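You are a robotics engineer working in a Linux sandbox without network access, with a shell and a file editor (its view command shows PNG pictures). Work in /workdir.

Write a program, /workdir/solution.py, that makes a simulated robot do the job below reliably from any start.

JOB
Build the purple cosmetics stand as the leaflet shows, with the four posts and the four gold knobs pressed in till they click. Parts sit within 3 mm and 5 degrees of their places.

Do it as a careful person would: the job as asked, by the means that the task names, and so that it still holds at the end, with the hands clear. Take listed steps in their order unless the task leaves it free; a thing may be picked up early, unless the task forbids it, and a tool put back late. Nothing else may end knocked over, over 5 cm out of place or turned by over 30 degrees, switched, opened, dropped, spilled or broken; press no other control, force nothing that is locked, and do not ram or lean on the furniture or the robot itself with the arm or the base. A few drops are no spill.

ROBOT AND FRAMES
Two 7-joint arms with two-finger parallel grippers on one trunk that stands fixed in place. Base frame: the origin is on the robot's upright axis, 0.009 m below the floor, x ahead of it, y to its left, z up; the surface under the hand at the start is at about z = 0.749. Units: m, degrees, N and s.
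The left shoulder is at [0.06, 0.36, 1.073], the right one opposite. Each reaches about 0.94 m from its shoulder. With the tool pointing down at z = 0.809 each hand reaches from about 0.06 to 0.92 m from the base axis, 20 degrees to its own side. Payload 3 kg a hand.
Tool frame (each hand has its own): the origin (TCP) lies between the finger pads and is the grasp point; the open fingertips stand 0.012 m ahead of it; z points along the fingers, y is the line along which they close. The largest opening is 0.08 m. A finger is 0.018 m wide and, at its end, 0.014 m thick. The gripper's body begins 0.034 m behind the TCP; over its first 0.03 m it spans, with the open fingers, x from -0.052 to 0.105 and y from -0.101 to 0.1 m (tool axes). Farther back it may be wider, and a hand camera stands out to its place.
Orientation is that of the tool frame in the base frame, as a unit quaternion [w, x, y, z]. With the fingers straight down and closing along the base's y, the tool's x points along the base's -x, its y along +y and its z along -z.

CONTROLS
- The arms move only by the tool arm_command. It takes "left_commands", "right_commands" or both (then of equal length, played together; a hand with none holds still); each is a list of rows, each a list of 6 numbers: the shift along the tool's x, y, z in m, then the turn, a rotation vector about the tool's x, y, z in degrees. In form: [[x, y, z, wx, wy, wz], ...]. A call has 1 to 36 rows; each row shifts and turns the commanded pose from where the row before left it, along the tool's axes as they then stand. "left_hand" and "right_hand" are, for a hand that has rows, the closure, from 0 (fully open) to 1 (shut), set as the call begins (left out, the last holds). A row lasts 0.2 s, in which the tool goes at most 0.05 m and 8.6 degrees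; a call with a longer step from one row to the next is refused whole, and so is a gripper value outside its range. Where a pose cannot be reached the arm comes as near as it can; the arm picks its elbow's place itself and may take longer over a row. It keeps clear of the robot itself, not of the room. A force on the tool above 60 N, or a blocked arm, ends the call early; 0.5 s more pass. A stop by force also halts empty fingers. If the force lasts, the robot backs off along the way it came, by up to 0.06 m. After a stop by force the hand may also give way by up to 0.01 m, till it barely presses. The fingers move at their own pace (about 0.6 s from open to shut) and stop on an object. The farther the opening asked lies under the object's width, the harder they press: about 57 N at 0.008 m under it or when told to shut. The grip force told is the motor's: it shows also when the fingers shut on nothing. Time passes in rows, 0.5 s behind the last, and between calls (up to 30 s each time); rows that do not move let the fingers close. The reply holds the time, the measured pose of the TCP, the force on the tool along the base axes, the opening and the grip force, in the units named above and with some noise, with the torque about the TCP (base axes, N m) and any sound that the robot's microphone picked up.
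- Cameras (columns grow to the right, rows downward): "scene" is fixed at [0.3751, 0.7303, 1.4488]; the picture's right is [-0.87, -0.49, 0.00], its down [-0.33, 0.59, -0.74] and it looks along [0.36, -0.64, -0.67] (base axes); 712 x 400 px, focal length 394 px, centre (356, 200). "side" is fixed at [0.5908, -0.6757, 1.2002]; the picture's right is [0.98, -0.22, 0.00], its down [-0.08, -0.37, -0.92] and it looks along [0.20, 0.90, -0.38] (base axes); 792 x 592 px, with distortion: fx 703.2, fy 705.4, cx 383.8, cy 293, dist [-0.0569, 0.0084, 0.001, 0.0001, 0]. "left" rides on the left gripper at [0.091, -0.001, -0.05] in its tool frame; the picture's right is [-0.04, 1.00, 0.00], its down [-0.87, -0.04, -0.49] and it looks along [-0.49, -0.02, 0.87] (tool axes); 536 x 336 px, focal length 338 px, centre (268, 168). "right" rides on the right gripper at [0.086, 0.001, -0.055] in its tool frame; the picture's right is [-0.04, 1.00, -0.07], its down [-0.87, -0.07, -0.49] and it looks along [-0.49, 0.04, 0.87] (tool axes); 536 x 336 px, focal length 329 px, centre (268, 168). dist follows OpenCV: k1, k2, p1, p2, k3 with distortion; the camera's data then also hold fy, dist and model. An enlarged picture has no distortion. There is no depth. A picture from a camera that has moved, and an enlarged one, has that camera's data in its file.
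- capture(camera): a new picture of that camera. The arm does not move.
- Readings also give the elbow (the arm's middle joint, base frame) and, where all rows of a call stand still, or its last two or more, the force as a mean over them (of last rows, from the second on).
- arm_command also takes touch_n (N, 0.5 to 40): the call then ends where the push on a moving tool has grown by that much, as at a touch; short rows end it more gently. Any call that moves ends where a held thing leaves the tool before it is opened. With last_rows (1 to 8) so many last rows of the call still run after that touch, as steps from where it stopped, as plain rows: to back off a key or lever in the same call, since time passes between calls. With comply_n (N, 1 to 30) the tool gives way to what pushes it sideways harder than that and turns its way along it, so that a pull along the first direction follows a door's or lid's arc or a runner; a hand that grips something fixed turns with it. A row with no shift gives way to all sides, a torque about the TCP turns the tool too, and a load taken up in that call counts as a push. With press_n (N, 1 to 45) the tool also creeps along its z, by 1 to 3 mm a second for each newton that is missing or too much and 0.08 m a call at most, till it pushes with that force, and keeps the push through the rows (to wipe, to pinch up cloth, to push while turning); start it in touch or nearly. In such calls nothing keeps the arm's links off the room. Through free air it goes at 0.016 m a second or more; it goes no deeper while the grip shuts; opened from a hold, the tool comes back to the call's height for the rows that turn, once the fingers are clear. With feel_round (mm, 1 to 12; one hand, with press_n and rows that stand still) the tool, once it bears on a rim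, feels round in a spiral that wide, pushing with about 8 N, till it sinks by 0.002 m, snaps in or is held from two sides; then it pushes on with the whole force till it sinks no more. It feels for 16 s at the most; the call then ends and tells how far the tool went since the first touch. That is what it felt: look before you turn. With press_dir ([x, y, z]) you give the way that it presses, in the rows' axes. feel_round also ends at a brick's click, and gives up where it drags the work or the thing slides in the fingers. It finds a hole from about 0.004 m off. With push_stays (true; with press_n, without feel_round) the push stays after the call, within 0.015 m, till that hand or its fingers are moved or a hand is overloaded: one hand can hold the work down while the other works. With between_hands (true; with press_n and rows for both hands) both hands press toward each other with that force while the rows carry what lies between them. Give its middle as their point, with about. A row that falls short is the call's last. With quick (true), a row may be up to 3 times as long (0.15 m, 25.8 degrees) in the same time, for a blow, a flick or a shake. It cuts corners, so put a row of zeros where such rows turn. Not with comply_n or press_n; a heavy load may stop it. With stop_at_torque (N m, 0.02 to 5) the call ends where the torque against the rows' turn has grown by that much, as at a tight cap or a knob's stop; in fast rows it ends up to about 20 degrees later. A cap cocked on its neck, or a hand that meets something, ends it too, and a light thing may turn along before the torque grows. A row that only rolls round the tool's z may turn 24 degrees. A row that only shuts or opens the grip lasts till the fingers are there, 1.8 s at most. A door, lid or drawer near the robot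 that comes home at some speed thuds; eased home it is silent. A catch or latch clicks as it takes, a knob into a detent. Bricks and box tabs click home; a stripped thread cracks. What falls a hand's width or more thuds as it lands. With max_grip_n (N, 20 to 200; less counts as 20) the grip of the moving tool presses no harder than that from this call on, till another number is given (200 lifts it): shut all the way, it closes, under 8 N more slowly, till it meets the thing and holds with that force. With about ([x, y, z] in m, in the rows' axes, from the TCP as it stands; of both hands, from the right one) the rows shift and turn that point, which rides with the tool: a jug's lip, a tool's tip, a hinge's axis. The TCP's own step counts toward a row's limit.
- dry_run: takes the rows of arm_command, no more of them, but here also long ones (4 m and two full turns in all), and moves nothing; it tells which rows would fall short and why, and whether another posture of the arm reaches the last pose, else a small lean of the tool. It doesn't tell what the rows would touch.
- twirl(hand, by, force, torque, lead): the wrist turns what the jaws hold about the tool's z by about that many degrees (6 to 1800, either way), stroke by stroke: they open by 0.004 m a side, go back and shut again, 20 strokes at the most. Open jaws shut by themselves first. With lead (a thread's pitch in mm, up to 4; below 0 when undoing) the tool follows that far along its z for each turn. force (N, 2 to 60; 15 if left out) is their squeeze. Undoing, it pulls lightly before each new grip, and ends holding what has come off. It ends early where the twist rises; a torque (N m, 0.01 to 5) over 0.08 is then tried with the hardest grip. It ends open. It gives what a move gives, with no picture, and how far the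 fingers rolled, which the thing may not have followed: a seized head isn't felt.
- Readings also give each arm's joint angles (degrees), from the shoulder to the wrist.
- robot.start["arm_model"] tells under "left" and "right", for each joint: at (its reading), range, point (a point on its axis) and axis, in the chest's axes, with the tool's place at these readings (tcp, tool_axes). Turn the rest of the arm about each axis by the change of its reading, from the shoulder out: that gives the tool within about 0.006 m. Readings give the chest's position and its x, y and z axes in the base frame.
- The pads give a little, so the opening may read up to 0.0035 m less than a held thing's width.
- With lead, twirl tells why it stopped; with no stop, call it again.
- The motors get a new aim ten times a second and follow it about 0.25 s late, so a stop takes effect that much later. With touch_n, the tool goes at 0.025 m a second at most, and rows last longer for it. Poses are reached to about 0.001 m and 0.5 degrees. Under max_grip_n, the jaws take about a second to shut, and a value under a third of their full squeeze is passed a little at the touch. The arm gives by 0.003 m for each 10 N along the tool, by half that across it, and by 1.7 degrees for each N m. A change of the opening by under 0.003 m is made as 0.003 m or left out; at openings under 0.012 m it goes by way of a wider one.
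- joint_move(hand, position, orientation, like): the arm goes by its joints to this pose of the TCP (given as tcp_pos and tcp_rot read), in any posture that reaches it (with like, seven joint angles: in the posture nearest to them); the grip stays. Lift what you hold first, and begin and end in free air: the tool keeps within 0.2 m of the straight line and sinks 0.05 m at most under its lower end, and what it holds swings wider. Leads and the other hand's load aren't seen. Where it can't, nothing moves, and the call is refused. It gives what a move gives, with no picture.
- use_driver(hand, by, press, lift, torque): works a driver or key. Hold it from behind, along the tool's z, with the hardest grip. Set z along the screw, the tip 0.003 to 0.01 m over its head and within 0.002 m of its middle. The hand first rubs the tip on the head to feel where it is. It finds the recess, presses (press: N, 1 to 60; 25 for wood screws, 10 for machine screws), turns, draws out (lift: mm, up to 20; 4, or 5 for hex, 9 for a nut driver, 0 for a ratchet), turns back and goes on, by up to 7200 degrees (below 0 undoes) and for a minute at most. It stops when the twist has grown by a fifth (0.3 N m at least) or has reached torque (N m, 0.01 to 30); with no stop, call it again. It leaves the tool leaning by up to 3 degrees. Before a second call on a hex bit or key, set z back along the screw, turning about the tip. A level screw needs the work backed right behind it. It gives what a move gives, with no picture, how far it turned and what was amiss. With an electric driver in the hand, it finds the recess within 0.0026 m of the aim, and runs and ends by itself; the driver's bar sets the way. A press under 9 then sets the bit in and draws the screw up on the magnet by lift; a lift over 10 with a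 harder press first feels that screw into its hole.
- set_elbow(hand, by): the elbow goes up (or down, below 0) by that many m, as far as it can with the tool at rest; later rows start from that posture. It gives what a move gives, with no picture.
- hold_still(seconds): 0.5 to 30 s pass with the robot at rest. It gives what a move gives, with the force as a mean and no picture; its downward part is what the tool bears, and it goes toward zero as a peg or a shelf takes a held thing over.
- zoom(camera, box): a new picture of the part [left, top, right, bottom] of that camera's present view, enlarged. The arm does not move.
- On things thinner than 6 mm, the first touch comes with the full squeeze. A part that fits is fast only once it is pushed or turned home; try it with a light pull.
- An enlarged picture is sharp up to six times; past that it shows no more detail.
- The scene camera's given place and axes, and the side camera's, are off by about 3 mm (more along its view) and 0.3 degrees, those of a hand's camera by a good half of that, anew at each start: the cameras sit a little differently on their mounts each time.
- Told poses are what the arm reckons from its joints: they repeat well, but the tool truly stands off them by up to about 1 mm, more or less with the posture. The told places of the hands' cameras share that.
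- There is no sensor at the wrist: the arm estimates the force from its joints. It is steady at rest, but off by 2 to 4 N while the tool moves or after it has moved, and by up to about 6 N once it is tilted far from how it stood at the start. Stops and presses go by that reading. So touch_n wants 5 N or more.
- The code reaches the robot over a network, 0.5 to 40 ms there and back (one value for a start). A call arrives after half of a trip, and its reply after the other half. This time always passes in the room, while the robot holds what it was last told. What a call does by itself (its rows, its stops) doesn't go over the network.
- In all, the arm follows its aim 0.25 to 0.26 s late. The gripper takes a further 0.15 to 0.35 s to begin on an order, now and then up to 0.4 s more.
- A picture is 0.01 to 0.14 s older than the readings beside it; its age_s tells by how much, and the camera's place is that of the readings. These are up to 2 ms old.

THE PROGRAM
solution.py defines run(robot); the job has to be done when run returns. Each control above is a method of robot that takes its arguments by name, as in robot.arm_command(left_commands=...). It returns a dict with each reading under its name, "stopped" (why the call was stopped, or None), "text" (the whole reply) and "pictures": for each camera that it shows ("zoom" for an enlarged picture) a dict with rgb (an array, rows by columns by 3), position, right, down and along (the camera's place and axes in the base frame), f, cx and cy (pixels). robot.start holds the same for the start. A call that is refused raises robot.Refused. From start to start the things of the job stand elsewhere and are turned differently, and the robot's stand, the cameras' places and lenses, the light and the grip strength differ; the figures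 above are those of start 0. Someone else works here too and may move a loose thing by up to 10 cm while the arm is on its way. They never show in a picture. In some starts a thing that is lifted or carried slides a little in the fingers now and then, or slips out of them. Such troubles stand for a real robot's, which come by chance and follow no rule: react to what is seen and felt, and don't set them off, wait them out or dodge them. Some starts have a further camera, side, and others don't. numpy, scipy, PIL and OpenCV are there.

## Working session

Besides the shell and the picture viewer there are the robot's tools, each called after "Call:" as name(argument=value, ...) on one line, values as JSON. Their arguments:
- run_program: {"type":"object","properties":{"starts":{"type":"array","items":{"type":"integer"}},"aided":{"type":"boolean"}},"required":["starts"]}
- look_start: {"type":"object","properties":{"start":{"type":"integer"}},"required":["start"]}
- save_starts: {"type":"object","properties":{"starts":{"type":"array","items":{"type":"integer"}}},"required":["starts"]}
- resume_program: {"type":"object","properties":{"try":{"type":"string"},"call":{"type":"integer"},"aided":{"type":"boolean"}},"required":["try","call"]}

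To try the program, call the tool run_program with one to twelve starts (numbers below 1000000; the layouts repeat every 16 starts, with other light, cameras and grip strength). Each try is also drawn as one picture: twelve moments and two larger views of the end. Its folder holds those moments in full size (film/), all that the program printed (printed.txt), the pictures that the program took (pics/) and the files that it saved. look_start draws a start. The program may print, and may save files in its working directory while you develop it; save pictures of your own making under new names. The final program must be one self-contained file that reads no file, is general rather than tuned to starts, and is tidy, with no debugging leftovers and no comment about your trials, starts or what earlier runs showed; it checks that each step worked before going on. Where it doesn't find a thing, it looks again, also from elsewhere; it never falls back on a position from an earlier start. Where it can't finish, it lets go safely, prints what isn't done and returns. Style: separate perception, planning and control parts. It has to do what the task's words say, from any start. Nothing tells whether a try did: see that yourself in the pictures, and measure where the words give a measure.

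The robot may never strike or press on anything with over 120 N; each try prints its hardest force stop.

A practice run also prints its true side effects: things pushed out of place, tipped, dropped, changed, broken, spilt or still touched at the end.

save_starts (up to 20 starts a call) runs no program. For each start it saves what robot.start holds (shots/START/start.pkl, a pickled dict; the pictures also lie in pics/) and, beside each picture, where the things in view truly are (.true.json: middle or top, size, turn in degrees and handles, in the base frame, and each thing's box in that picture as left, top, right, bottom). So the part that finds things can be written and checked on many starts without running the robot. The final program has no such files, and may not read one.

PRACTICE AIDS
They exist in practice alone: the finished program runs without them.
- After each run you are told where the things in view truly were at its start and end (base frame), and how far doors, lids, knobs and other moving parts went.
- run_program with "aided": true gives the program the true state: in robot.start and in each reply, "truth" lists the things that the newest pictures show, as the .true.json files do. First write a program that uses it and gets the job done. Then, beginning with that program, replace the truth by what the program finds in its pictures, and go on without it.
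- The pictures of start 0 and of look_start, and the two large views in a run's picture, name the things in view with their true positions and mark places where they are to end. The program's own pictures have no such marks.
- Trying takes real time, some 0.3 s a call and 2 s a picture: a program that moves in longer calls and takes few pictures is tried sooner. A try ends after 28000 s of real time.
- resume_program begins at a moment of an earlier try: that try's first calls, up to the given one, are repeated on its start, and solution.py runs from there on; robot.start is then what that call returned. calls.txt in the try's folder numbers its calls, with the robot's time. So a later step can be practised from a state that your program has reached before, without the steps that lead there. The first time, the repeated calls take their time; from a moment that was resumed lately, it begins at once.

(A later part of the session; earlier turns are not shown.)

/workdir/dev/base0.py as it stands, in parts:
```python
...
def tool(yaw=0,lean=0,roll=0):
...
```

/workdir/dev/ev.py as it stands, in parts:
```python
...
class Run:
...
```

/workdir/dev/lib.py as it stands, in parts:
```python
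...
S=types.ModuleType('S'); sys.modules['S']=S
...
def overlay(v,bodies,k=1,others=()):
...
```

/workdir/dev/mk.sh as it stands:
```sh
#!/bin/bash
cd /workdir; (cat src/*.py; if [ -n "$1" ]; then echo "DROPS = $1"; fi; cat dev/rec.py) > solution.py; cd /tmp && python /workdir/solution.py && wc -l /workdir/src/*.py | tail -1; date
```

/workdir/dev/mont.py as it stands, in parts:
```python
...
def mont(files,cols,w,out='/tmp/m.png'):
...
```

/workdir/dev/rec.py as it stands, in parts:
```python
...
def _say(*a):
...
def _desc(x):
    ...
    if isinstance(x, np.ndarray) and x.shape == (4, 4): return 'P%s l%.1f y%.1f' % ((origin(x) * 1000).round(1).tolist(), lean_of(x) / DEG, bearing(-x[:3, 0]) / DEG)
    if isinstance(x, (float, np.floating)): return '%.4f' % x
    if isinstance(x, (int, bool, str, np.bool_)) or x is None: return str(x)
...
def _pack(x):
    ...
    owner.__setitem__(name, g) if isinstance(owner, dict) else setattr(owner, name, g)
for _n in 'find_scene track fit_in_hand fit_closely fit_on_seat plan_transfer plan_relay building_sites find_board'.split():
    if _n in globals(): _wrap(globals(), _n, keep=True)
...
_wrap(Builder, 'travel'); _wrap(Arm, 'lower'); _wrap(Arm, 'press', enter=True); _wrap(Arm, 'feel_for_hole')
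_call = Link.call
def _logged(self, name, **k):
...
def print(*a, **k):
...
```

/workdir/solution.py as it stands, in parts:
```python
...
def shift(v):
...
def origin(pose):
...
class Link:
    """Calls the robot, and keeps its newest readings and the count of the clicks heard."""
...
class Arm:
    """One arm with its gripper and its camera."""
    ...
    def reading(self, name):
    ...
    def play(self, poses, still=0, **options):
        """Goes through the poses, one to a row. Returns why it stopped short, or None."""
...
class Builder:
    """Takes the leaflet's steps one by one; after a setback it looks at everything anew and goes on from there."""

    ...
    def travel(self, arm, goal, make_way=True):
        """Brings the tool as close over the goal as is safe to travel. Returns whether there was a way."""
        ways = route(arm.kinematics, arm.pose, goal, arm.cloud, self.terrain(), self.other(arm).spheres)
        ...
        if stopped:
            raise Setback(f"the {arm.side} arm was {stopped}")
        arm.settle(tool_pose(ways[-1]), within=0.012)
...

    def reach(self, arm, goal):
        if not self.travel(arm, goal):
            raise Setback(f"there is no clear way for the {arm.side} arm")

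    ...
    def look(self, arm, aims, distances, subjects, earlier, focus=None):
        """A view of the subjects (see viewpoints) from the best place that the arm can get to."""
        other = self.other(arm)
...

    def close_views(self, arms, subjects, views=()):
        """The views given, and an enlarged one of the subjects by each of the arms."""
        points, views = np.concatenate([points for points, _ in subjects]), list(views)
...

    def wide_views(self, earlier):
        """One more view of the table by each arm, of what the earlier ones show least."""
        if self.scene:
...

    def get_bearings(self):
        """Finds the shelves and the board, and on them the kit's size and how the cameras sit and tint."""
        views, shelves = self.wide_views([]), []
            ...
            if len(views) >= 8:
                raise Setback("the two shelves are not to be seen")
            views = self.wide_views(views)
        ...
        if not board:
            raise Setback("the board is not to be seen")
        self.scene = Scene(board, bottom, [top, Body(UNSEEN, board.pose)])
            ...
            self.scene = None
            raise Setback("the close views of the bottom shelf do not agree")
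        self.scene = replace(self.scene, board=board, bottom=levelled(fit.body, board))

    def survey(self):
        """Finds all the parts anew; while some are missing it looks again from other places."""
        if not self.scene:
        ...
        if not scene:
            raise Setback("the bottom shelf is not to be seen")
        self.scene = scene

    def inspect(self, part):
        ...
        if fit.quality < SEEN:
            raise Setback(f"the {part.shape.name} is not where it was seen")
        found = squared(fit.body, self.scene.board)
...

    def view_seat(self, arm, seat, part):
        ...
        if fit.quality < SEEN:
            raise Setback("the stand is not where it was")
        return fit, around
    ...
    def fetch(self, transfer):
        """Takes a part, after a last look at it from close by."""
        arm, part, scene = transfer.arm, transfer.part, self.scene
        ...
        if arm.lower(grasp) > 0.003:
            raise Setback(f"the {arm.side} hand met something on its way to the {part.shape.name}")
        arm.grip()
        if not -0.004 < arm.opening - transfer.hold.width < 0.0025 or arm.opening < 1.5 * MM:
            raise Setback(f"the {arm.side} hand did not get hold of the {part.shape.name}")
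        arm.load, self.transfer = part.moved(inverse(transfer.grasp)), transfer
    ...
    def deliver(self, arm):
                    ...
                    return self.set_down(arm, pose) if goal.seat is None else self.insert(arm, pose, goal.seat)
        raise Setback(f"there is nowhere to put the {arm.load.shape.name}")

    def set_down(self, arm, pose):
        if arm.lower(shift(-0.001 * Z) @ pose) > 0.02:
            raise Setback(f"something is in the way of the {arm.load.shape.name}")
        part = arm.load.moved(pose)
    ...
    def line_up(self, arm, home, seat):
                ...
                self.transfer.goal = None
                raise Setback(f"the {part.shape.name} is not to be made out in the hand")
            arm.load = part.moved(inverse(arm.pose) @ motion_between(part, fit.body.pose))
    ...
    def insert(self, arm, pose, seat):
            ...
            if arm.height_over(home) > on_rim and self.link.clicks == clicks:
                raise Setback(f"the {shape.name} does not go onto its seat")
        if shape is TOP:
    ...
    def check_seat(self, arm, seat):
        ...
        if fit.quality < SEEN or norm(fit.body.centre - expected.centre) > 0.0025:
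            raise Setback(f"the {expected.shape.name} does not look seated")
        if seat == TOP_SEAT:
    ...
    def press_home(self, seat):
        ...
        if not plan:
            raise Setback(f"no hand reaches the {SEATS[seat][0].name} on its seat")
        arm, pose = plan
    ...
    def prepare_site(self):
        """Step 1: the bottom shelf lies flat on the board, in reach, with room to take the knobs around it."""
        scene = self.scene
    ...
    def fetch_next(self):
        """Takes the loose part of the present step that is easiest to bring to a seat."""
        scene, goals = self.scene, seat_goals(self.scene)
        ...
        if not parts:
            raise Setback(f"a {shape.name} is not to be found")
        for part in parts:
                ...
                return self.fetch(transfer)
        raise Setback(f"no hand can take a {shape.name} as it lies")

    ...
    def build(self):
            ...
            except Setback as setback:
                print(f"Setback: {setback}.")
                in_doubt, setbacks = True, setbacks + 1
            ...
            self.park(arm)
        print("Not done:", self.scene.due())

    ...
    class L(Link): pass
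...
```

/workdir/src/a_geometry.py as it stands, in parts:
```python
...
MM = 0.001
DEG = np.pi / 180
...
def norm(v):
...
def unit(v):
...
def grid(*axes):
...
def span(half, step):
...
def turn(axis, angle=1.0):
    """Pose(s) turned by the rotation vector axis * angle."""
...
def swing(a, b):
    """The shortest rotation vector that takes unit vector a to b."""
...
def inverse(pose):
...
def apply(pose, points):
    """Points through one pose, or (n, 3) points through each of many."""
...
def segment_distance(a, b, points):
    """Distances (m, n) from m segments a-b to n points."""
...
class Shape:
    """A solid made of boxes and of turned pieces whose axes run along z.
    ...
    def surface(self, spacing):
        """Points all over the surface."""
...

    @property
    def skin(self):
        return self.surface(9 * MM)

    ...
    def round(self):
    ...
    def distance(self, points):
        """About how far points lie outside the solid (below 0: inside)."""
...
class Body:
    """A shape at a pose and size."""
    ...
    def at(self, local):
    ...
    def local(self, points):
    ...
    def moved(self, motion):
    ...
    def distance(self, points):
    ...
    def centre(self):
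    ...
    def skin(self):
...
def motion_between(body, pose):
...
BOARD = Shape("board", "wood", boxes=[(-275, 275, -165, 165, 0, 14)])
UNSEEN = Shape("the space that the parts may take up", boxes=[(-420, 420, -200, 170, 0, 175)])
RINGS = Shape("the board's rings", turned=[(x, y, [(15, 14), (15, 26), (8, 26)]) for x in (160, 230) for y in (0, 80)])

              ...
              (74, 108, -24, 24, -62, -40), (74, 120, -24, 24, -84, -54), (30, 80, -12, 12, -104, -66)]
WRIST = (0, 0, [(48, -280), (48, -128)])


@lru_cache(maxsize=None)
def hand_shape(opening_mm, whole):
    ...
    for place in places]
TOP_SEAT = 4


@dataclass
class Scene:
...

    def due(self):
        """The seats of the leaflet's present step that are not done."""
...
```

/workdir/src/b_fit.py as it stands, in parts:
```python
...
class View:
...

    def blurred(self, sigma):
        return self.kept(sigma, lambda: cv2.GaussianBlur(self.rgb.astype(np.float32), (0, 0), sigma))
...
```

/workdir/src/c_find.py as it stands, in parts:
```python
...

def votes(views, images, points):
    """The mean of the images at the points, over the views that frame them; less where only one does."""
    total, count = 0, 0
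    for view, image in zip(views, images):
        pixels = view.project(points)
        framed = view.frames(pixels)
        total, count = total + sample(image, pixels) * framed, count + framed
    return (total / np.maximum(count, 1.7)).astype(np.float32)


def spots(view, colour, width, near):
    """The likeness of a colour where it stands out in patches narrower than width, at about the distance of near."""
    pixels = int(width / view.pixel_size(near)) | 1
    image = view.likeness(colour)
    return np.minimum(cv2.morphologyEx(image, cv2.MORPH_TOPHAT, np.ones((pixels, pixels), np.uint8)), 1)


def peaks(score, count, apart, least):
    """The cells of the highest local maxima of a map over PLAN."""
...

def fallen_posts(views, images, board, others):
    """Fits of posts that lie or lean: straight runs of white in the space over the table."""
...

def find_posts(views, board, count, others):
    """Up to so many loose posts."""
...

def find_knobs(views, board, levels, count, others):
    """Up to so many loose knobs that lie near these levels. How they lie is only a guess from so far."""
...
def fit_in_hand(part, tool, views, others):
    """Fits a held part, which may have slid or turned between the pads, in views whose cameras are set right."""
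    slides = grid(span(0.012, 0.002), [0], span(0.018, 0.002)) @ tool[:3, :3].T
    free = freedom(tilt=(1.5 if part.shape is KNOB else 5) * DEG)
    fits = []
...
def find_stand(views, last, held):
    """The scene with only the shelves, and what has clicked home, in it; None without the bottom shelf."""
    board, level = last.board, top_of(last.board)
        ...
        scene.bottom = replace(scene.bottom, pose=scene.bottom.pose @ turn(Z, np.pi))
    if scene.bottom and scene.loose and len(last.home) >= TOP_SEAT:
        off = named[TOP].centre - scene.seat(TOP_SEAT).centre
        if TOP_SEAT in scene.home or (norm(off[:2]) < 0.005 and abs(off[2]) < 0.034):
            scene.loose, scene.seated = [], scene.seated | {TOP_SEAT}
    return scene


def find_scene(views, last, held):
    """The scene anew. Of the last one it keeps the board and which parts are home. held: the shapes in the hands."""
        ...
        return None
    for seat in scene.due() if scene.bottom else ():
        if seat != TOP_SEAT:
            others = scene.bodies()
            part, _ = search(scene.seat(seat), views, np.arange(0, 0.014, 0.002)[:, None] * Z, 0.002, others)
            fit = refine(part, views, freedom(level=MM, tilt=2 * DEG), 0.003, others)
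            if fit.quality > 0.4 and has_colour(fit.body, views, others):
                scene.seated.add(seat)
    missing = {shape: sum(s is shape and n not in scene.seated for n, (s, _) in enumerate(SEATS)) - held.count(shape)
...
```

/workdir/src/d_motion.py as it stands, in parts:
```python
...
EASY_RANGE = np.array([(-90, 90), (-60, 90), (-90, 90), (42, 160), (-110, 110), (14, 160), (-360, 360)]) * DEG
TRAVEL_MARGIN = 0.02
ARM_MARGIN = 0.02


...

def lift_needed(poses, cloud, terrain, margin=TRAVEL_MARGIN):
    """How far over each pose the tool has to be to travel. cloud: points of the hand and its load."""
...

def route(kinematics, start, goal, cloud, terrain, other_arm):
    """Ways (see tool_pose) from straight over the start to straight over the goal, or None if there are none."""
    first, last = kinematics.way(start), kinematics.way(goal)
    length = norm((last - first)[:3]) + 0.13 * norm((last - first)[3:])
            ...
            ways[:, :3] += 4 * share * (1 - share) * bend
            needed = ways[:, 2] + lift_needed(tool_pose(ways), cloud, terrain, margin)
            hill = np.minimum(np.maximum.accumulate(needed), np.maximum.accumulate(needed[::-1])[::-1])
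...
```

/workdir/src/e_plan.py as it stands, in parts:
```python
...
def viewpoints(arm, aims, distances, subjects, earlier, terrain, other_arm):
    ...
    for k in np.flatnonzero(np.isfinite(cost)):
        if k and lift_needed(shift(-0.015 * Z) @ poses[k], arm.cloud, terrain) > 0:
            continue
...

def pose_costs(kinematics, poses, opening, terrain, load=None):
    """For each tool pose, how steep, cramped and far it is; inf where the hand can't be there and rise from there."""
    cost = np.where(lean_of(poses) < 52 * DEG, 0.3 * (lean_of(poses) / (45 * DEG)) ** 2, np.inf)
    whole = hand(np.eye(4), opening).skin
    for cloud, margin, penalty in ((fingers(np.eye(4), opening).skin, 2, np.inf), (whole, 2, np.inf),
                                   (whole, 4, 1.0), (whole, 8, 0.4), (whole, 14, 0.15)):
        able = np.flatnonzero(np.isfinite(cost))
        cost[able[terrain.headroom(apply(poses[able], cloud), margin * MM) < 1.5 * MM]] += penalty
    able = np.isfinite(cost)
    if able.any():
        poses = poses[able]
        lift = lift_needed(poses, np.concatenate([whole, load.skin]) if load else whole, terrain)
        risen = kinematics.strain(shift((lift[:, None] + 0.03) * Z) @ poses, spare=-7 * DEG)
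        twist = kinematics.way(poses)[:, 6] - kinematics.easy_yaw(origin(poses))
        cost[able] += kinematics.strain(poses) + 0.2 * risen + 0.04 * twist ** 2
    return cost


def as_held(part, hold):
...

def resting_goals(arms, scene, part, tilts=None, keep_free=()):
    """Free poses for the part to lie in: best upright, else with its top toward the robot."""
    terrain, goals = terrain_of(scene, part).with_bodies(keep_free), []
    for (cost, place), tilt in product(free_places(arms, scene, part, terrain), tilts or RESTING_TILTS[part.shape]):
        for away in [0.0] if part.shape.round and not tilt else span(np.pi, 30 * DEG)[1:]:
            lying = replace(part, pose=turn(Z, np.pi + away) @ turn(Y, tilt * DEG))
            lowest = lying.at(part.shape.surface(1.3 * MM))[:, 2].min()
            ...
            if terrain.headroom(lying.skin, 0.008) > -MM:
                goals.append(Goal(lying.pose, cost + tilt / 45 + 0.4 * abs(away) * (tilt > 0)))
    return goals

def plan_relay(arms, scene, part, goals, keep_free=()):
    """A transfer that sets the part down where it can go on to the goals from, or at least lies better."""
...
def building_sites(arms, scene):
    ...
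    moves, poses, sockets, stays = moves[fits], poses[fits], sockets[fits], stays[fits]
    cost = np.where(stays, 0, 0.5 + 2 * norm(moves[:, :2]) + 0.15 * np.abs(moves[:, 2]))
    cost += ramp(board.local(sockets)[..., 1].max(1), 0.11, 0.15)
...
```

```bash
cd /workdir && (cat src/*.py; cat <<'EOF'
def run(robot):
    link=Link(robot)
    arm=Arm.__new__(Arm); arm.link=link; arm.side='right'; arm.load=None
    def show(tag):
        r=robot.capture(camera='scene')
        print(tag,origin(arm.pose)[2],arm.opening,arm.reading('wrist_force'),arm.reading('grasp_force'),[(t['centre']) for t in r['truth'] if (t['name']=='stand post' and abs(t['centre'][0]-origin(arm.pose)[0])<.03 and abs(t['centre'][1]-origin(arm.pose)[1])<.03)])
    for k in range(10):
        print(arm.play((shift(.004*Z)@arm.pose)[None]),end=' '); show(k)
EOF
) > solution.py
```

```text
(no output)
```

Call:
resume_program(try="016_start12", call=159, aided=true)

```text
start 12: the program ran to its end; ended at 329 s after 20 calls; force stops 0; side effects: cr post4 is still touched; picture: runs/020_start12/film.png
truly, at the start (base frame, m): bottom shelf middle [0.681, -0.157, 0.779], turned -106.0 degrees; top shelf middle [0.749, 0.047, 0.779], turned -4.0 degrees; stand post middle [0.715, -0.365, 0.839], turned -140.0 degrees; stand post middle [0.796, -0.348, 0.839], turned -83.0 degrees; stand post middle [0.706, -0.409, 0.839], turned 83.0 degrees; stand post middle [0.8, -0.4, 0.839], turned 36.0 degrees; post knob middle [0.563, -0.269, 0.775], turned 41.0 degrees; post knob middle [0.843, -0.446, 0.775], turned -111.0 degrees; post knob middle [0.62, -0.376, 0.775], turned -65.0 degrees; post knob middle [0.528, -0.473, 0.761], turned 133.0 degrees; stand board middle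 [0.733, -0.175, 0.762], turned -97.0 degrees; perfume box middle [0.671, -0.747, 0.768], turned -144.0 degrees
truly, at the end (base frame, m): bottom shelf middle [0.703, -0.166, 0.779], turned -87.0 degrees; top shelf middle [0.749, 0.047, 0.779], turned -4.0 degrees; stand post middle [0.64, -0.073, 0.855], turned -108.0 degrees; stand post middle [0.651, -0.266, 0.855], turned -96.0 degrees; stand post middle [0.765, -0.259, 0.855], turned 84.0 degrees; stand post middle [0.8, -0.4, 0.866], turned 34.0 degrees; post knob middle [0.563, -0.269, 0.775], turned 41.0 degrees; post knob middle [0.843, -0.446, 0.775], turned -111.0 degrees; post knob middle [0.62, -0.376, 0.775], turned -65.0 degrees; post knob middle [0.528, -0.473, 0.761], turned 133.0 degrees; stand leaflet middle [0.998, -0.206, 0.881], turned -97.0 degrees; stand board middle [0.733, -0.175, 0.762], turned -97.0 degrees; lamp board middle [0.865, -0.37, 0.53], turned -99.0 degrees
None 0 0.8945 0.011 [-0.1 -1.4 -0.3] 56.4 [[0.8, -0.4, 0.843]]
None 1 0.8983 0.011 [-0.4 -0.3 -0.6] 55.9 [[0.8, -0.4, 0.847]]
None 2 0.9026 0.011 [-0.2 -0.6  1.2] 56.5 [[0.799, -0.4, 0.839]]
None 3 0.9057 0.011 [ 0.3 -2.1 -0.4] 56.3 [[0.799, -0.4, 0.842]]
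None 4 0.9106 0.011 [ 0.1 -1.2 -0.2] 56.0 [[0.8, -0.4, 0.847]]
None 5 0.9145 0.011 [ 0.1 -1.3 -0.8] 56.2 [[0.8, -0.4, 0.851]]
None 6 0.9182 0.011 [-0.2 -2.4 -0.7] 56.3 [[0.8, -0.4, 0.855]]
None 7 0.9223 0.011 [-0.1 -0.7 -0.4] 56.0 [[0.8, -0.4, 0.859]]
None 8 0.926 0.011 [ 0.8 -1.5 -0.4] 55.8 [[0.8, -0.4, 0.862]]
None 9 0.9296 0.011 [-0.6 -0.3 -0.3] 56.1 [[0.8, -0.4, 0.866]]
```

```bash
cd /workdir/dev && cat > /tmp/a.py <<'EOF'
import sys; sys.path.insert(0,'/workdir/dev')
from ev import *
r=Run('016_start12'); arms,scene,part,goals=r[31]
print(np.degrees(arms[0].kinematics.limits).round().tolist())
H=holds(POST,part.scale); print(len(H))
ter=terrain_of(scene,part)
hs=[h for h in H if 40<lean_of(h.pose)/DEG<65 and h.opening>.02 and origin(h.pose)[2]>.1 and origin(h.pose)[2]<.1263]
for h in hs:
    pitch=np.degrees(np.arctan2(-h.pose[0,2],-h.pose[2,2]))
    row=[]
    for a in range(0,360,30):
        p=replace(part,pose=shift([.66,-.26,.773])@turn(Z,a*DEG)@turn(Y,np.pi/2)@shift(-.075*Z))
        row.append('/'.join('%.1f'%best_pose(arm,as_held(p,h),h.opening,[Goal(p.pose)],ter)[0] for arm in arms).replace('inf','-'))
    print('%4.0f'%pitch,(origin(h.pose)*1000).round(1),'seat',[round(best_pose(arm,as_held(part,h),h.opening,goals,ter)[0],1) for arm in arms],' '.join(row))
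views,last,held=r[6]
mont([overlay(v,[],1) for v in views],2,536)
EOF
python /tmp/a.py
```

```text
[[-164.0, 164.0], [-99.0, 99.0], [-164.0, 164.0], [6.0, 174.0], [-164.0, 164.0], [-33.0, 179.0], [-209.0, 119.0]]
324
 -45 [  0.    0.  126.2] seat [np.float64(0.3), np.float64(0.3)] -/- -/- -/- -/- -/- -/- -/- -/- -/- -/- -/- -/-
  45 [  0.    0.  126.2] seat [np.float64(0.4), np.float64(0.4)] -/- -/- -/- -/- -/- -/- -/- -/- -/- -/- -/- -/-
 -45 [ -3.    0.  126.2] seat [np.float64(0.3), np.float64(0.3)] -/- -/- -/- -/- -/- -/- -/- -/- -/- -/- -/- -/-
  45 [  3.    0.  126.2] seat [np.float64(0.4), np.float64(0.4)] -/- -/- -/- -/- -/- -/- -/- -/- -/- -/- -/- -/-
 -60 [  0.    0.  126.2] seat [np.float64(inf), np.float64(inf)] -/- -/- -/- -/- -/- -/- -/- -/- -/- -/- -/- -/-
  60 [  0.    0.  126.2] seat [np.float64(inf), np.float64(inf)] -/- -/- -/- -/- -/- -/- -/- -/- -/- -/- -/- -/-
 -45 [ -6.    0.  126.2] seat [np.float64(0.3), np.float64(0.3)] -/- -/- -/- -/- -/- -/- -/- -/- -/- -/- -/- -/-
  45 [  6.    0.  126.2] seat [np.float64(0.4), np.float64(0.4)] -/- -/- -/- -/- -/- -/- -/- -/- -/- -/- -/- -/-
 -60 [ -3.    0.  126.2] seat [np.float64(inf), np.float64(inf)] -/- -/- -/- -/- -/- -/- -/- -/- -/- -/- -/- -/-
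  60 [  3.    0.  126.2] seat [np.float64(inf), np.float64(inf)] -/- -/- -/- -/- -/- -/- -/- -/- -/- -/- -/- -/-
 -45 [ -8.5   0.  126.2] seat [np.float64(0.3), np.float64(0.3)] -/- -/- -/- -/- -/- -/- -/- -/- -/- -/0.7 -/- -/1.4
  45 [  8.5   0.  126.2] seat [np.float64(0.4), np.float64(0.4)] -/- -/- -/- -/- -/- -/- -/- -/- -/- -/- -/- -/-
 -60 [ -6.    0.  126.2] seat [np.float64(inf), np.float64(inf)] -/- -/- -/- -/- -/- -/- -/- -/- -/- -/- -/- -/-
  60 [  6.    0.  126.2] seat [np.float64(inf), np.float64(inf)] -/- -/- -/- -/- -/- -/- -/- -/- -/- -/- -/- -/-
 -60 [ -8.5   0.  126.2] seat [np.float64(inf), np.float64(inf)] -/0.3 -/- -/- -/- -/- -/- 0.7/- -/- -/- -/0.4 -/0.3 -/0.2
  60 [  8.5   0.  126.2] seat [np.float64(inf), np.float64(inf)] -/- -/- -/- -/- -/- -/- 0.5/- -/- -/- -/- -/- -/-
```

View /tmp/m.png

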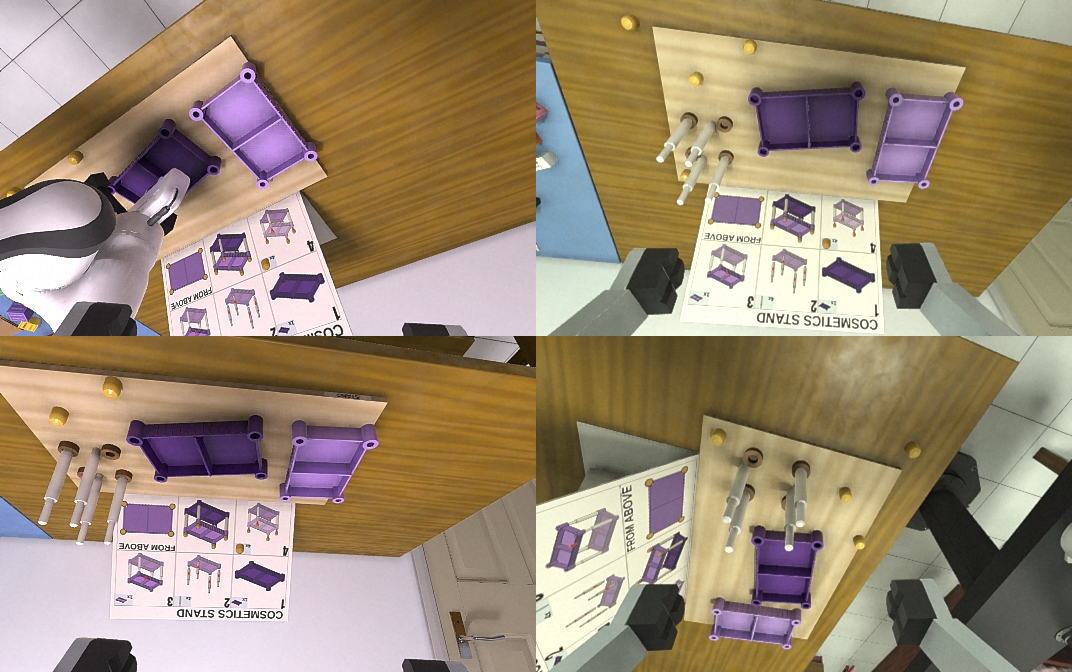

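```bash
cd /workdir/dev && cat > /tmp/a.py <<'EOF'
import sys; sys.path.insert(0,'/workdir/dev')
from ev import *
r=Run('016_start12')
views,last,held=r[6]; board=last.board
print([v.cast for v in views], [b.shape.name for b in last.loose])
sc=find_stand(views,last,held); others=sc.bodies()
images = [spots(view, "white", 0.06, board.centre) for view in views]
feet = PLAN + ground(board, PLAN)[..., None] * Z
score = np.mean([votes(views, images, feet + z * Z) for z in np.arange(0.015, 0.14, 0.012)], 0)
print([(feet[c].round(3).tolist(),round(float(score[c]),2)) for c in peaks(score * (inset(board, feet) > -0.25), 14, 0.01, 0.1)])
P=[b for b in last.loose if b.shape is POST]
print([f.quality for f in standing(POST,views,board,[origin(b.pose) for b in P],others)])
for v in views[1:]:
    print([sample(v.tones(),v.project(P[0].at(z*Z)[None]))[0].round(2).tolist() for z in (.03,.06,.09,.13)])
mont([np.dstack([i*255]*3).astype(np.uint8) for i in images],2,536)
EOF
python /tmp/a.py
```

```text
[(0.185383894816041, 0.19019036829471586), (0.09225556008517743, 0.2966396594047546), (0.185383894816041, 0.19019036829471586), (0.09225556008517743, 0.2966396594047546)] ['top shelf', 'post', 'post', 'post', 'post', 'knob', 'knob', 'knob', 'knob']
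[([0.918, -0.102, 0.749], 0.88), ([0.934, -0.106, 0.749], 0.87), ([0.93, -0.134, 0.749], 0.86), ([0.914, -0.126, 0.749], 0.86), ([0.954, -0.142, 0.749], 0.86), ([0.99, -0.146, 0.749], 0.83), ([0.974, -0.138, 0.749], 0.83), ([0.91, -0.25, 0.749], 0.82), ([1.006, -0.138, 0.749], 0.81), ([0.922, -0.018, 0.749], 0.8), ([0.894, -0.246, 0.764], 0.8), ([0.95, -0.094, 0.749], 0.8), ([0.966, -0.106, 0.749], 0.8), ([0.906, -0.082, 0.764], 0.78)]
[np.float64(0.6087057993906546), np.float64(0.6453653241701003), np.float64(0.5645117715633516), np.float64(0.6546863658036546)]
[[-0.05999999865889549, -0.12999999523162842, 5.199999809265137], [-0.05999999865889549, -0.15000000596046448, 5.289999961853027], [-0.07000000029802322, -0.15000000596046448, 5.28000020980835], [-0.07999999821186066, -0.1599999964237213, 5.260000228881836]]
[[-0.07000000029802322, -0.1599999964237213, 5.139999866485596], [-0.05999999865889549, -0.1599999964237213, 5.150000095367432], [-0.07999999821186066, -0.1899999976158142, 5.130000114440918], [-0.09000000357627869, -0.1899999976158142, 5.179999828338623]]
[[-0.05000000074505806, -0.12999999523162842, 4.920000076293945], [-0.05999999865889549, -0.12999999523162842, 4.949999809265137], [-0.05999999865889549, -0.1599999964237213, 5.0], [-0.10000000149011612, -0.1599999964237213, 5.059999942779541]]
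```

View /tmp/m.png

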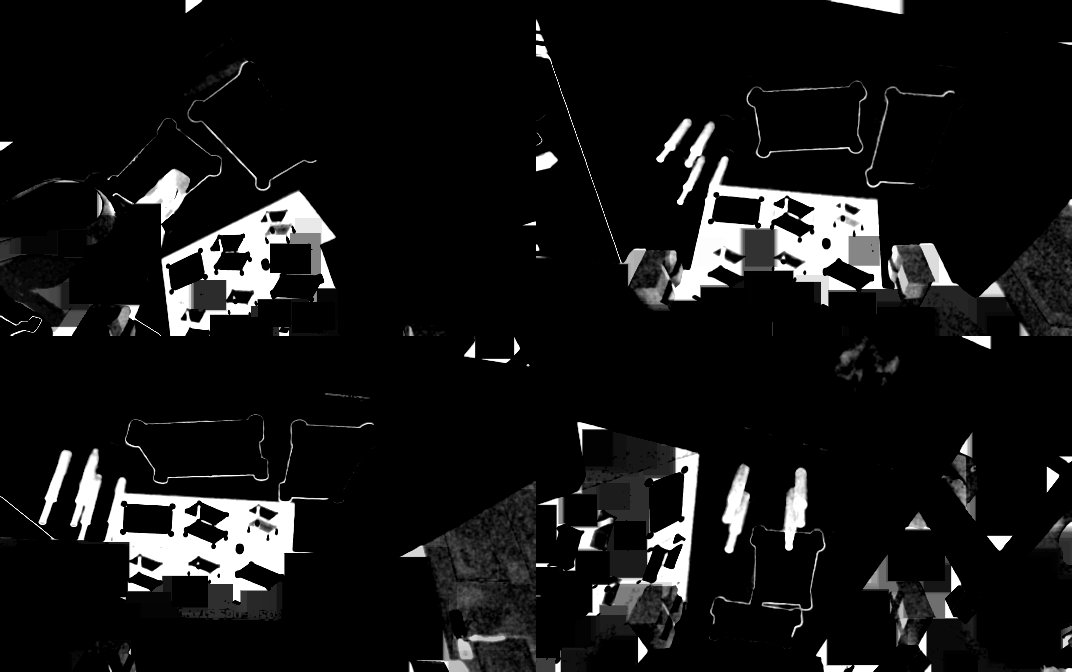

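```bash
cd /workdir && cat > dev/ed.py <<'EOF'
import re
def sub(f,old,new):
    p='/workdir/src/'+f if not f.startswith('/') else f; s=open(p).read()
    assert s.count(old)==1,(f,s.count(old),old[:60])
    open(p,'w').write(s.replace(old,new))
def redef(f,name,new):
    """replace (or delete, new='') a def/class by name, at any indent; decorators are kept"""
    p='/workdir/src/'+f; L=open(p).read().split('\n')
    idx=[i for i,l in enumerate(L) if re.match(r'\s*(def|class) %s\b'%name,l)]; assert len(idx)==1,(f,name,idx)
    i=idx[0]; ind=len(L[i])-len(L[i].lstrip()); j=i+1
    while j<len(L) and (not L[j].strip() or len(L[j])-len(L[j].lstrip())>ind): j+=1
    k=j
    while not L[k-1].strip(): k-=1
    if new.strip(): L[i:k]=new.strip('\n').split('\n')
    elif j<len(L): L[i:j]=[]
    else:
        L[i:]=[]
        while not L[-1].strip(): L.pop()
        L.append('')
    open(p,'w').write('\n'.join(L))
EOF
cat > /tmp/e.py <<'EOF'
import sys; sys.path.insert(0,'/workdir/dev')
from ed import *
A,B,C,D,E,F,G='a_geometry.py b_fit.py c_find.py d_motion.py e_plan.py f_control.py g_task.py'.split()
sub(A,'''WRIST = (0, 0, [(48, -280), (48, -128)])
''','''WRIST = (0, 0, [(48, -280), (48, -128)])
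WRIST_SWEEP = Shape("the space that the wrist's joints may take up",
                    turned=[(0, 0, [(135, -255), (150, -210), (132, -168), (95, -148)])])
''')
sub(A,'''    def due(self):''','''    def lacks(self, shape, held):
        """How many parts of this shape are neither seated, nor loose, nor among the held shapes."""
        free_seats = sum(s is shape and n not in self.seated for n, (s, _) in enumerate(SEATS))
        return free_seats - sum(body.shape is shape for body in self.loose) - held.count(shape)

    def due(self):''')

sub(B,'''    def blurred(self, sigma):''','''    def unscreened(self):
        """1 for the pixels that look past the robot's hands, else 0."""
        def make():
            mask = np.ones(self.rgb.shape[:2], np.float32)
            points = np.concatenate([body.skin for body in self.screens])
            points = points[self.frames(self.project(points), -20)]
            for (u, v), size in zip(self.project(points), self.pixel_size(points)):
                cv2.circle(mask, (int(u), int(v)), int(0.006 / size) + 1, 0, cv2.FILLED)
            return mask
        return self.kept("unscreened", make)

    def blurred(self, sigma):''')

redef(C,'votes','''
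def votes(views, images, points):
    """The mean of the images at the points, over the views that show them; less where only one does."""
    total, count = 0, 0
    for view, image in zip(views, images):
        pixels = view.project(points)
        shown = view.frames(pixels) * sample(view.unscreened(), pixels)
        total, count = total + sample(image, pixels) * shown, count + shown
    return (total / np.maximum(count, 1.7)).astype(np.float32)
''')
redef(C,'spots','''
def spots(view, colour, width, near):
    """The likeness of a colour where it stands out in patches narrower than width, at about the distance of near."""
    pixels = int(width / view.pixel_size(near)) | 1
    image = view.likeness(colour)
    narrow = cv2.morphologyEx(image, cv2.MORPH_TOPHAT, np.ones((pixels, pixels), np.uint8))
    return np.clip(np.minimum(narrow, 1.5 * (image - cv2.GaussianBlur(image, (0, 0), pixels / 2))), 0, 1)
''')
redef(C,'standing','''
def near_board(board, points):
    """Whether a part may be at these points: around the board, but not where the leaflet stands behind it."""
    along, across, _ = np.moveaxis(board.local(points), -1, 0)
    return (inset(board, points) > -0.25) & ((across < 0.2) | (np.abs(along) > 0.22))
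''')
redef(C,'fallen_posts','''
def standing_posts(views, board, others):
    """The posts that stand upright on the board or the table, clearest first."""
    images = [spots(view, "white", 0.06, board.centre) for view in views]
    feet = PLAN + ground(board, PLAN)[..., None] * Z
    score = np.mean([votes(views, images, feet + z * Z) for z in np.arange(0.015, 0.14, 0.015)], 0)
    fits = []
    for cell in peaks(score * near_board(board, feet), 16, 0.012, 0.2):
        post, _ = search(Body(POST, shift(feet[cell]), board.scale), views, square(0.009, 0.003), 0.003, others)
        fits.append(refine(post, views, freedom(height=0.5 * MM, tilt=0.5 * DEG), 0.003, others))
    return [squared(fit.body, board) for fit in distinct(apart_from(fits, others), 0.016, 0.43)]


def fallen_posts(views, board, others):
    """What may be posts that lie or lean, likeliest first: straight runs of white in the space over the table."""
    images = [spots(view, "white", 0.06, board.centre) for view in views]
    near = PLAN[near_board(board, PLAN)]
    space = (near[:, None] + np.arange(0.008, 0.08, 0.005)[:, None] * Z + origin(board.pose) * Z).reshape(-1, 3)
    score = votes(views, images, space)
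    cloud = space[np.argsort(-score)[:min(4000, np.sum(score > 0.4))]]
    for body in others:
        cloud = cloud[body.distance(cloud) > (0.006 if body.shape is POST else 0)]
    length, fits, random = 2 * POST.middle[2] * board.scale, [], np.random.default_rng(0)
    while len(cloud) > 10 and len(fits) < 10:
        a, b = random.choice(cloud, (2, 20000))
        apt = (norm(b - a) > 0.04) & (norm(b - a) < length)
        if not apt.any():
            break
        axes = unit(b - a)[apt]
        centres = (a + b)[apt] / 2 + axes * random.uniform(-0.02, 0.02, (apt.sum(), 1))
        runs = centres[:, None] + axes[:, None] * np.linspace(-length / 2, length / 2, 15)[:, None]
        rests = np.abs(runs[..., 2].min(1) - top_of(board) - 0.003) < 0.016
        best = np.argmax(votes(views, images, runs).mean(1) + 0.1 * rests)
        for axis in (axes[best], -axes[best]):
            guess = Body(POST, shift(centres[best] - axis * length / 2) @ turn(swing(Z, axis)), board.scale)
            offsets = grid(span(0.004, 0.004), span(0.004, 0.004), span(0.036, 0.003)) @ guess.pose[:3, :3].T
            fits.append(refine(search(guess, views, offsets, 0.004, others)[0], views, freedom(), 0.006, others))
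        cloud = cloud[segment_distance(runs[best, :1], runs[best, -1:], cloud)[0] > 0.018]
    return [squared(fit.body, board) for fit in distinct(apart_from(fits, others), 0.016, 0.38)]
''')
redef(C,'find_posts','')
redef(C,'find_knobs','''
def likely_knobs(views, board, others):
    """What may be loose knobs, on the table or in a shelf, likeliest first. How they lie is only a guess from afar."""
    images, fits = [spots(view, "gold", 0.04, board.centre) for view in views], []
    raised = [body for body in others if body.shape is TOP and body.centre[2] > top_of(board) + 0.05]
    floors = [(top_of(board), near_board(board, PLAN)),
              *[(origin(shelf.pose)[2] + 0.008, norm((PLAN - shelf.centre)[..., :2]) < 0.1) for shelf in raised]]
    for level, area in floors:
        points = PLAN + (level + 0.007) * Z
        score = cv2.GaussianBlur(votes(views, images, points), (0, 0), 1.2) * area
        for cell in peaks(score, 16, 0.012, 0.15):
            guess = Body(KNOB, shift(points[cell] - KNOB.middle), board.scale)
            body, _ = search(guess, views, cube(0.012, 0.003), 0.003, others)
            fits.append(refine(body, views, freedom(tilt=0.5 * DEG), 0.003, others))
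    return [squared(fit.body, board) for fit in distinct(apart_from(fits, others), 0.016, 0.25)]
''')
sub(C,'''    slides = grid(span(0.012, 0.002), [0], span(0.018, 0.002)) @ tool[:3, :3].T
''','''    slides = grid(span(0.014, 0.002), [0], span(0.026 if part.shape is POST else 0.014, 0.002)) @ tool[:3, :3].T
    if part.shape is POST:
        slides = apply(turn(swing(-tool[:3, 2], part.axis)), slides) - 0.012 * part.axis
''')
sub(C,'''    """The scene with only the shelves, and what has clicked home, in it; None without the bottom shelf."""''',
'''    """The scene with only the shelves and what sits on its seats; None without the bottom shelf.

    Of the last scene it keeps the board and which parts are home. held: the shapes in the hands.
    """''')
sub(C,'''    if scene.bottom and scene.loose and len(last.home) >= TOP_SEAT:
        off = named[TOP].centre - scene.seat(TOP_SEAT).centre
        if TOP_SEAT in scene.home or (norm(off[:2]) < 0.005 and abs(off[2]) < 0.034):
            scene.loose, scene.seated = [], scene.seated | {TOP_SEAT}
    return scene
''','''    for seat in scene.due() if scene.bottom else ():
        if is_taken(scene, seat, views):
            scene.seated.add(seat)
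    if TOP_SEAT in scene.seated:
        scene.loose = []
    return scene
''')
redef(C,'find_scene','''
def is_taken(scene, seat, views):
    """Whether a part sits on the seat, pressed in or not."""
    if seat == TOP_SEAT:
        return any(norm(shelf.centre - scene.seat(seat).centre) < 0.003 for shelf in scene.loose)
    others = scene.bodies()
    part, _ = search(scene.seat(seat), views, np.arange(0, 0.014, 0.002)[:, None] * Z, 0.002, others)
    fit = refine(part, views, freedom(level=MM, tilt=2 * DEG), 0.003, others)
    return fit.quality > 0.4 and has_colour(fit.body, views, others)
''')

sub(D,'''TRAVEL_MARGIN = 0.02
ARM_MARGIN = 0.02
''','''TRAVEL_MARGIN = 0.024       # beside and under a travelling hand
SLIDE_MARGIN = 0.032        # more under a carried part, as it may slide in the fingers
ARM_MARGIN = 0.02           # between the two arms
''')
redef(D,'lift_needed','''
def tool_cloud(opening, load=None):
    """Points of the hand, the wrist and the load, in the tool frame."""
    return np.concatenate([hand(np.eye(4), opening).skin, WRIST_SWEEP.surface(0.014), *([load.skin] if load else [])])


def lift_needed(poses, opening, load, terrain, margin=TRAVEL_MARGIN):
    """How far over each pose the tool has to be to travel, with this margin to the sides."""
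    headroom = terrain.headroom(apply(poses, tool_cloud(opening, load)), margin)
    return np.maximum(0, TRAVEL_MARGIN + SLIDE_MARGIN * bool(load) - headroom)
''')
sub(D,'''def route(kinematics, start, goal, cloud, terrain, other_arm):
    """Ways (see tool_pose) from straight over the start to straight over the goal, or None if there are none."""
''','''def route(arm, goal, terrain, other_arm):
    """Ways (see tool_pose) from straight over the tool to straight over the goal, or None if there are none."""
    kinematics, start = arm.kinematics, arm.pose
''')
sub(D,'lift_needed(tool_pose(ways), cloud, terrain, margin)','lift_needed(tool_pose(ways), arm.opening, arm.load, terrain, margin)')

sub(E,'lift_needed(shift(-0.015 * Z) @ poses[k], arm.cloud, terrain)','lift_needed(shift(-0.01 * Z) @ poses[k], arm.opening, arm.load, terrain)')
redef(E,'pose_costs','''
def pose_costs(kinematics, poses, opening, terrain, load=None):
    """For each tool pose, how steep, cramped and far it is; inf where the hand can't be there and rise from there."""
    cost = np.where(lean_of(poses) < 63 * DEG, 0.3 * (lean_of(poses) / (45 * DEG)) ** 2, np.inf)
    whole = tool_cloud(opening)
    for cloud, margin, penalty in ((fingers(np.eye(4), opening).skin, 2, np.inf), (whole, 2, np.inf),
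                                   (whole, 4, 1.0), (whole, 8, 0.4), (whole, 14, 0.15)):
        able = np.flatnonzero(np.isfinite(cost))
        cost[able[terrain.headroom(apply(poses[able], cloud), margin * MM) < 1.5 * MM]] += penalty
    able = np.isfinite(cost)
    if able.any():
        poses = poses[able]
        lift = lift_needed(poses, opening, load, terrain)
        risen = kinematics.strain(shift((lift[:, None] + 0.01) * Z) @ poses, spare=-7 * DEG)
        twist = kinematics.way(poses)[:, 6] - kinematics.easy_yaw(origin(poses))
        cost[able] += kinematics.strain(poses) + 0.2 * risen + 0.04 * twist ** 2
    return cost
''')
redef(E,'best_pose','''
def placings(arm, load, opening, goals, terrain):
    """For each goal, the least cost of having the load (a body in the tool frame) there, and the tool's pose then."""
    poses = same_poses(load.shape, [goal.pose for goal in goals]) @ inverse(load.pose)
    costs = pose_costs(arm.kinematics, poses, opening, terrain, load).reshape(len(goals), -1)
    best = poses.reshape(len(goals), -1, 4, 4)[range(len(goals)), costs.argmin(1)]
    return costs.min(1) + [goal.cost for goal in goals], best


def best_placing(arm, load, opening, goals, terrain):
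    """(Cost, tool pose, goal) for the best of the goals."""
    costs, poses = placings(arm, load, opening, goals, terrain)
    return costs.min(), poses[costs.argmin()], goals[costs.argmin()]
''')
s=open('/workdir/src/'+E).read().replace('best_pose(','best_placing('); open('/workdir/src/'+E,'w').write(s)
sub(E,'def resting_goals(arms, scene, part, tilts=None, keep_free=()):\n    """Free poses for the part to lie in: best upright, else with its top toward the robot."""','def resting_goals(arms, scene, part, keep_free=()):\n    """Free poses for the part to rest in: best upright, else lying."""')
sub(E,'tilts or RESTING_TILTS[part.shape]','RESTING_TILTS[part.shape]')
sub(E,'''        for away in [0.0] if part.shape.round and not tilt else span(np.pi, 30 * DEG)[1:]:
            lying = replace(part, pose=turn(Z, np.pi + away) @ turn(Y, tilt * DEG))''','''        for yaw in [0] if part.shape.round and not tilt else range(0, 360, 30):
            lying = replace(part, pose=turn(Z, yaw * DEG) @ turn(Y, tilt * DEG))''')
sub(E,'cost + tilt / 45 + 0.4 * abs(away) * (tilt > 0)','cost + tilt / 90')
redef(E,'plan_relay','''
def plan_relay(arms, scene, part, goals):
    """A transfer that sets the part down where it can go on to the goals from, or at least lies more upright."""
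    terrain, stops = terrain_of(scene, part), resting_goals(arms, scene, part)
    onward = [8 if replace(part, pose=stop.pose).tilt < part.tilt - 15 * DEG else np.inf for stop in stops]
    for hold, arm in product(holds(part.shape, part.scale) if stops else (), arms):
        load = as_held(part, hold)
        cost = hold.cost + best_placing(arm, load, hold.opening, goals, terrain)[0]
        if cost < 3:
            onward = np.minimum(onward, cost + placings(arm, load, hold.opening, stops, terrain)[0])
    stops = [Goal(stop.pose, stop.cost + more) for stop, more in zip(stops, onward) if np.isfinite(more)]
    return plan_transfer(arms, scene, part, stops)
''')
sub(E,'np.where(stays, 0, 0.5 + 2','np.where(stays, 0, 1.5 + 2')

redef(F,'cloud','')
sub(F,'''    @property
    @property
''','''    @property
''')
EOF
python /tmp/e.py && cat > src/g_task.py <<'EOF'


# ======================================================================================================
# Task: getting about and looking
# ======================================================================================================

CLOSE, WIDE = (0.3, 0.4, 0.52), (0.48, 0.6)       # distances to look from
SEEN = 0.4                                        # the least quality of a fit that counts


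class Bench:
    """The two arms over the table, and what they have seen of it."""

    def __init__(self, robot):
        self.link = Link(robot)
        self.arms = [Arm(self.link, side) for side in ("left", "right")]
        self.scene = None
        self.in_doubt = True        # whether things may be elsewhere than the scene has them
        self.confirmed = []         # the loose parts that were seen closely, and not touched since

    def other(self, arm):
        return self.arms[arm is self.arms[0]]

    def terrain(self):
        """In doubt the hands stay over all parts; till the table is found, about as high as they began."""
        if not self.scene:
            return Terrain(min(origin(arm.kinematics.tool)[2] for arm in self.arms) - 0.044)
        return terrain_of(self.scene).with_bodies([Body(UNSEEN, self.scene.board.pose)] * self.in_doubt)

    def travel(self, arm, goal, make_way=True):
        """Brings the tool as close over the goal as is safe to travel. Returns whether there was a way."""
        ways = route(arm, goal, self.terrain(), self.other(arm).spheres)
        if ways is None:
            return make_way and self.park(self.other(arm)) and self.travel(arm, goal, make_way=False)
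        stopped = arm.follow([arm.kinematics.way(arm.pose), ways[0]], ways)
        if stopped:
            raise Setback(f"the {arm.side} arm was {stopped}")
        arm.settle(tool_pose(ways[-1]), within=0.012)
        arm.raise_elbow()
        return True

    def reach(self, arm, goal):
        if not self.travel(arm, goal):
            raise Setback(f"there is no clear way for the {arm.side} arm")

    def rise(self, arm):
        lift = lift_needed(arm.pose, arm.opening, arm.load, self.terrain(), 0.008)
        if lift > 0:
            arm.glide(shift(lift * Z) @ arm.pose, pace=0.012)

    def park(self, arm):
        return self.travel(arm, parking_pose(arm.kinematics), make_way=False)

    def picture(self, arm, focus=None):
        other = self.other(arm)
        view = arm.picture(focus)
        return replace(view, screens=view.screens + [hand(other.pose, other.opening)])

    def look(self, arm, aims, distances, subjects, earlier, focus=None):
        """A view of the subjects (see viewpoints) from the best place that the arm can get to."""
        other = self.other(arm)
        subjects = [(points, [hand(other.pose, other.opening), *hiding]) for points, hiding in subjects]
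        for pose in viewpoints(arm, aims, distances, subjects, earlier, self.terrain(), other.spheres)[:6]:
            if arm.off(pose) < MM or self.travel(arm, pose, make_way=False):
                break
        return self.picture(arm, focus)

    def close_views(self, arms, subjects, views=()):
        """The views given, and an enlarged one of the subjects by each of the arms."""
        points, views = np.concatenate([points for points, _ in subjects]), list(views)
        middle = (points.min(0) + points.max(0)) / 2
        for arm in arms:
            views.append(self.look(arm, [middle], CLOSE, subjects, views, widened(points)))
        return views

    def crossed_views(self, arm, subjects):
        """A view of the subjects by this arm from where it is, and as many by the other as it takes to tell depth."""
        views = [self.picture(arm, widened(np.concatenate([points for points, _ in subjects])))]
        for _ in range(3):
            views = self.close_views([self.other(arm)], subjects, views)
            if all(seen_in_depth(points, views, hiding) for points, hiding in subjects):
                break
        return views

    def wide_views(self, earlier):
        """One more view of the table by each arm, of what the earlier ones show least."""
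        if self.scene:
            middle, hiding = self.scene.board.pose @ shift(0.02 * Z), self.scene.bodies()
        else:
            middle, hiding = shift([0.74, 0, TABLE_HEIGHTS.mean()]) @ turn(Z, -np.pi / 2), []
        area = apply(middle, grid(span(0.48, 0.04), span(0.21, 0.03), [0]))
        aims = apply(middle, grid(span(0.24, 0.12), [0], [0]))
        views = list(earlier)
        for arm in sorted(self.arms, key=lambda arm: origin(arm.pose)[2]):
            if not arm.load and arm.opening < FULL_OPENING - 0.005:
                arm.open_to(FULL_OPENING)
            view = self.look(arm, aims, WIDE, [(area, hiding)], views)
            views.append(replace(view, screens=view.screens + [a.load.moved(a.pose) for a in self.arms if a.load]))
        return views

    def get_bearings(self):
        """Finds the shelves and the board, and on them the kit's size and how the cameras sit and tint."""
        views, shelves = self.wide_views([]), []
        while len(shelves) < 2:
            if len(views) >= 8:
                raise Setback("the two shelves are not to be seen")
            views = self.wide_views(views)
            shelves = find_shelves(views, [shelf_level(views)], 1.0, 2)
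        bottom, top = name_shelves(shelves, views)
        for arm in self.arms:
            own = [view for view in views if view.source == arm.side]
            arm.cast = colour_cast(own, bottom.at(grid(span(0.15, 0.01), span(0.11, 0.01), [0])), shelves)
            for view in own:
                view.cast = arm.cast
        board = find_board(views, origin(bottom.pose)[2], bottom.scale, shelves)
        if not board:
            raise Setback("the board is not to be seen")
        self.scene = Scene(board, bottom, [top])
        for arm in self.arms:
            self.park(self.other(arm))
            views += self.close_views([arm] * 4, [(thinned(bottom.skin, 60), [])])
        fit = refine(bottom, views, freedom(scale=0.02), 0.008, [top], mount_doubt=MOUNT_DOUBT)
        board = find_board(fit.views[:-8], origin(fit.body.pose)[2], fit.body.scale, shelves)
        if not board or fit.quality < SEEN:
            self.scene = None
            raise Setback("the close views of the bottom shelf do not agree")
        for arm in self.arms:
            arm.mount_error = arm.mount_error @ nudge(fit.camera_errors[[v.source == arm.side for v in views]].mean(0))
        self.scene = Scene(board, levelled(fit.body, board), [top])

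    def survey(self):
        """Finds all the parts anew; while some are missing it looks again from other places."""
        if not self.scene:
            self.get_bearings()
        held = [arm.load.shape for arm in self.arms if arm.load]
        views, dismissed, scene = self.wide_views([]), [], None
        while len(views) < 10 and (not scene or any(scene.lacks(shape, held) > 0 for shape in (POST, TOP, KNOB))):
            views = self.wide_views(views)
            scene = find_stand(views, self.scene, held)
            if scene:
                self.scene = scene
                self.find_loose_parts(views, held, dismissed)
        if not scene:
            raise Setback("the bottom shelf is not to be seen")
        self.in_doubt, self.confirmed = False, [part for part in self.confirmed if part in scene.loose]

    def find_loose_parts(self, views, held, dismissed):
        """Adds the posts and knobs to the scene. Only standing posts are plain from afar."""
        scene = self.scene
        for shape, find in ((POST, standing_posts), (POST, fallen_posts), (KNOB, likely_knobs)):
            wanted = scene.lacks(shape, held)
            for guess in find(views, scene.board, scene.bodies())[:wanted + 2] if wanted > 0 else ():
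                if scene.lacks(shape, held) > 0 and not same_part(guess, dismissed):
                    part = guess if find is standing_posts else same_part(guess, self.confirmed) or self.inspect(guess)
                    (scene.loose if part else dismissed).append(part or guess)

    def inspect(self, guess):
        """A post or knob as close views show it, or None if there is none."""
        others, views = self.scene.bodies(), []
        nearest = min(self.arms, key=lambda arm: norm(arm.kinematics.shoulder - guess.centre))
        for arms in ([nearest, nearest], [self.other(nearest), nearest]):
            views = self.close_views(arms, [(thinned(guess.skin, 60), others)], views)
            fit = fit_closely(guess, views, others)
            if not SEEN - 0.1 < fit.quality < SEEN + 0.15:
                break
        if fit.quality < SEEN or not apart_from([fit], others):
            return None
        self.confirmed.append(squared(fit.body, self.scene.board))
        return self.confirmed[-1]

    def view_seat(self, arm, seat, part):
        """Looks at a part at or over a seat, and fits the stand anew.

        Returns the views, set right by the stand, the seat's part as it is to end in them, and the bodies around.
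        """
        scene = self.scene
        base = scene.seat(TOP_SEAT) if seat > TOP_SEAT else scene.bottom
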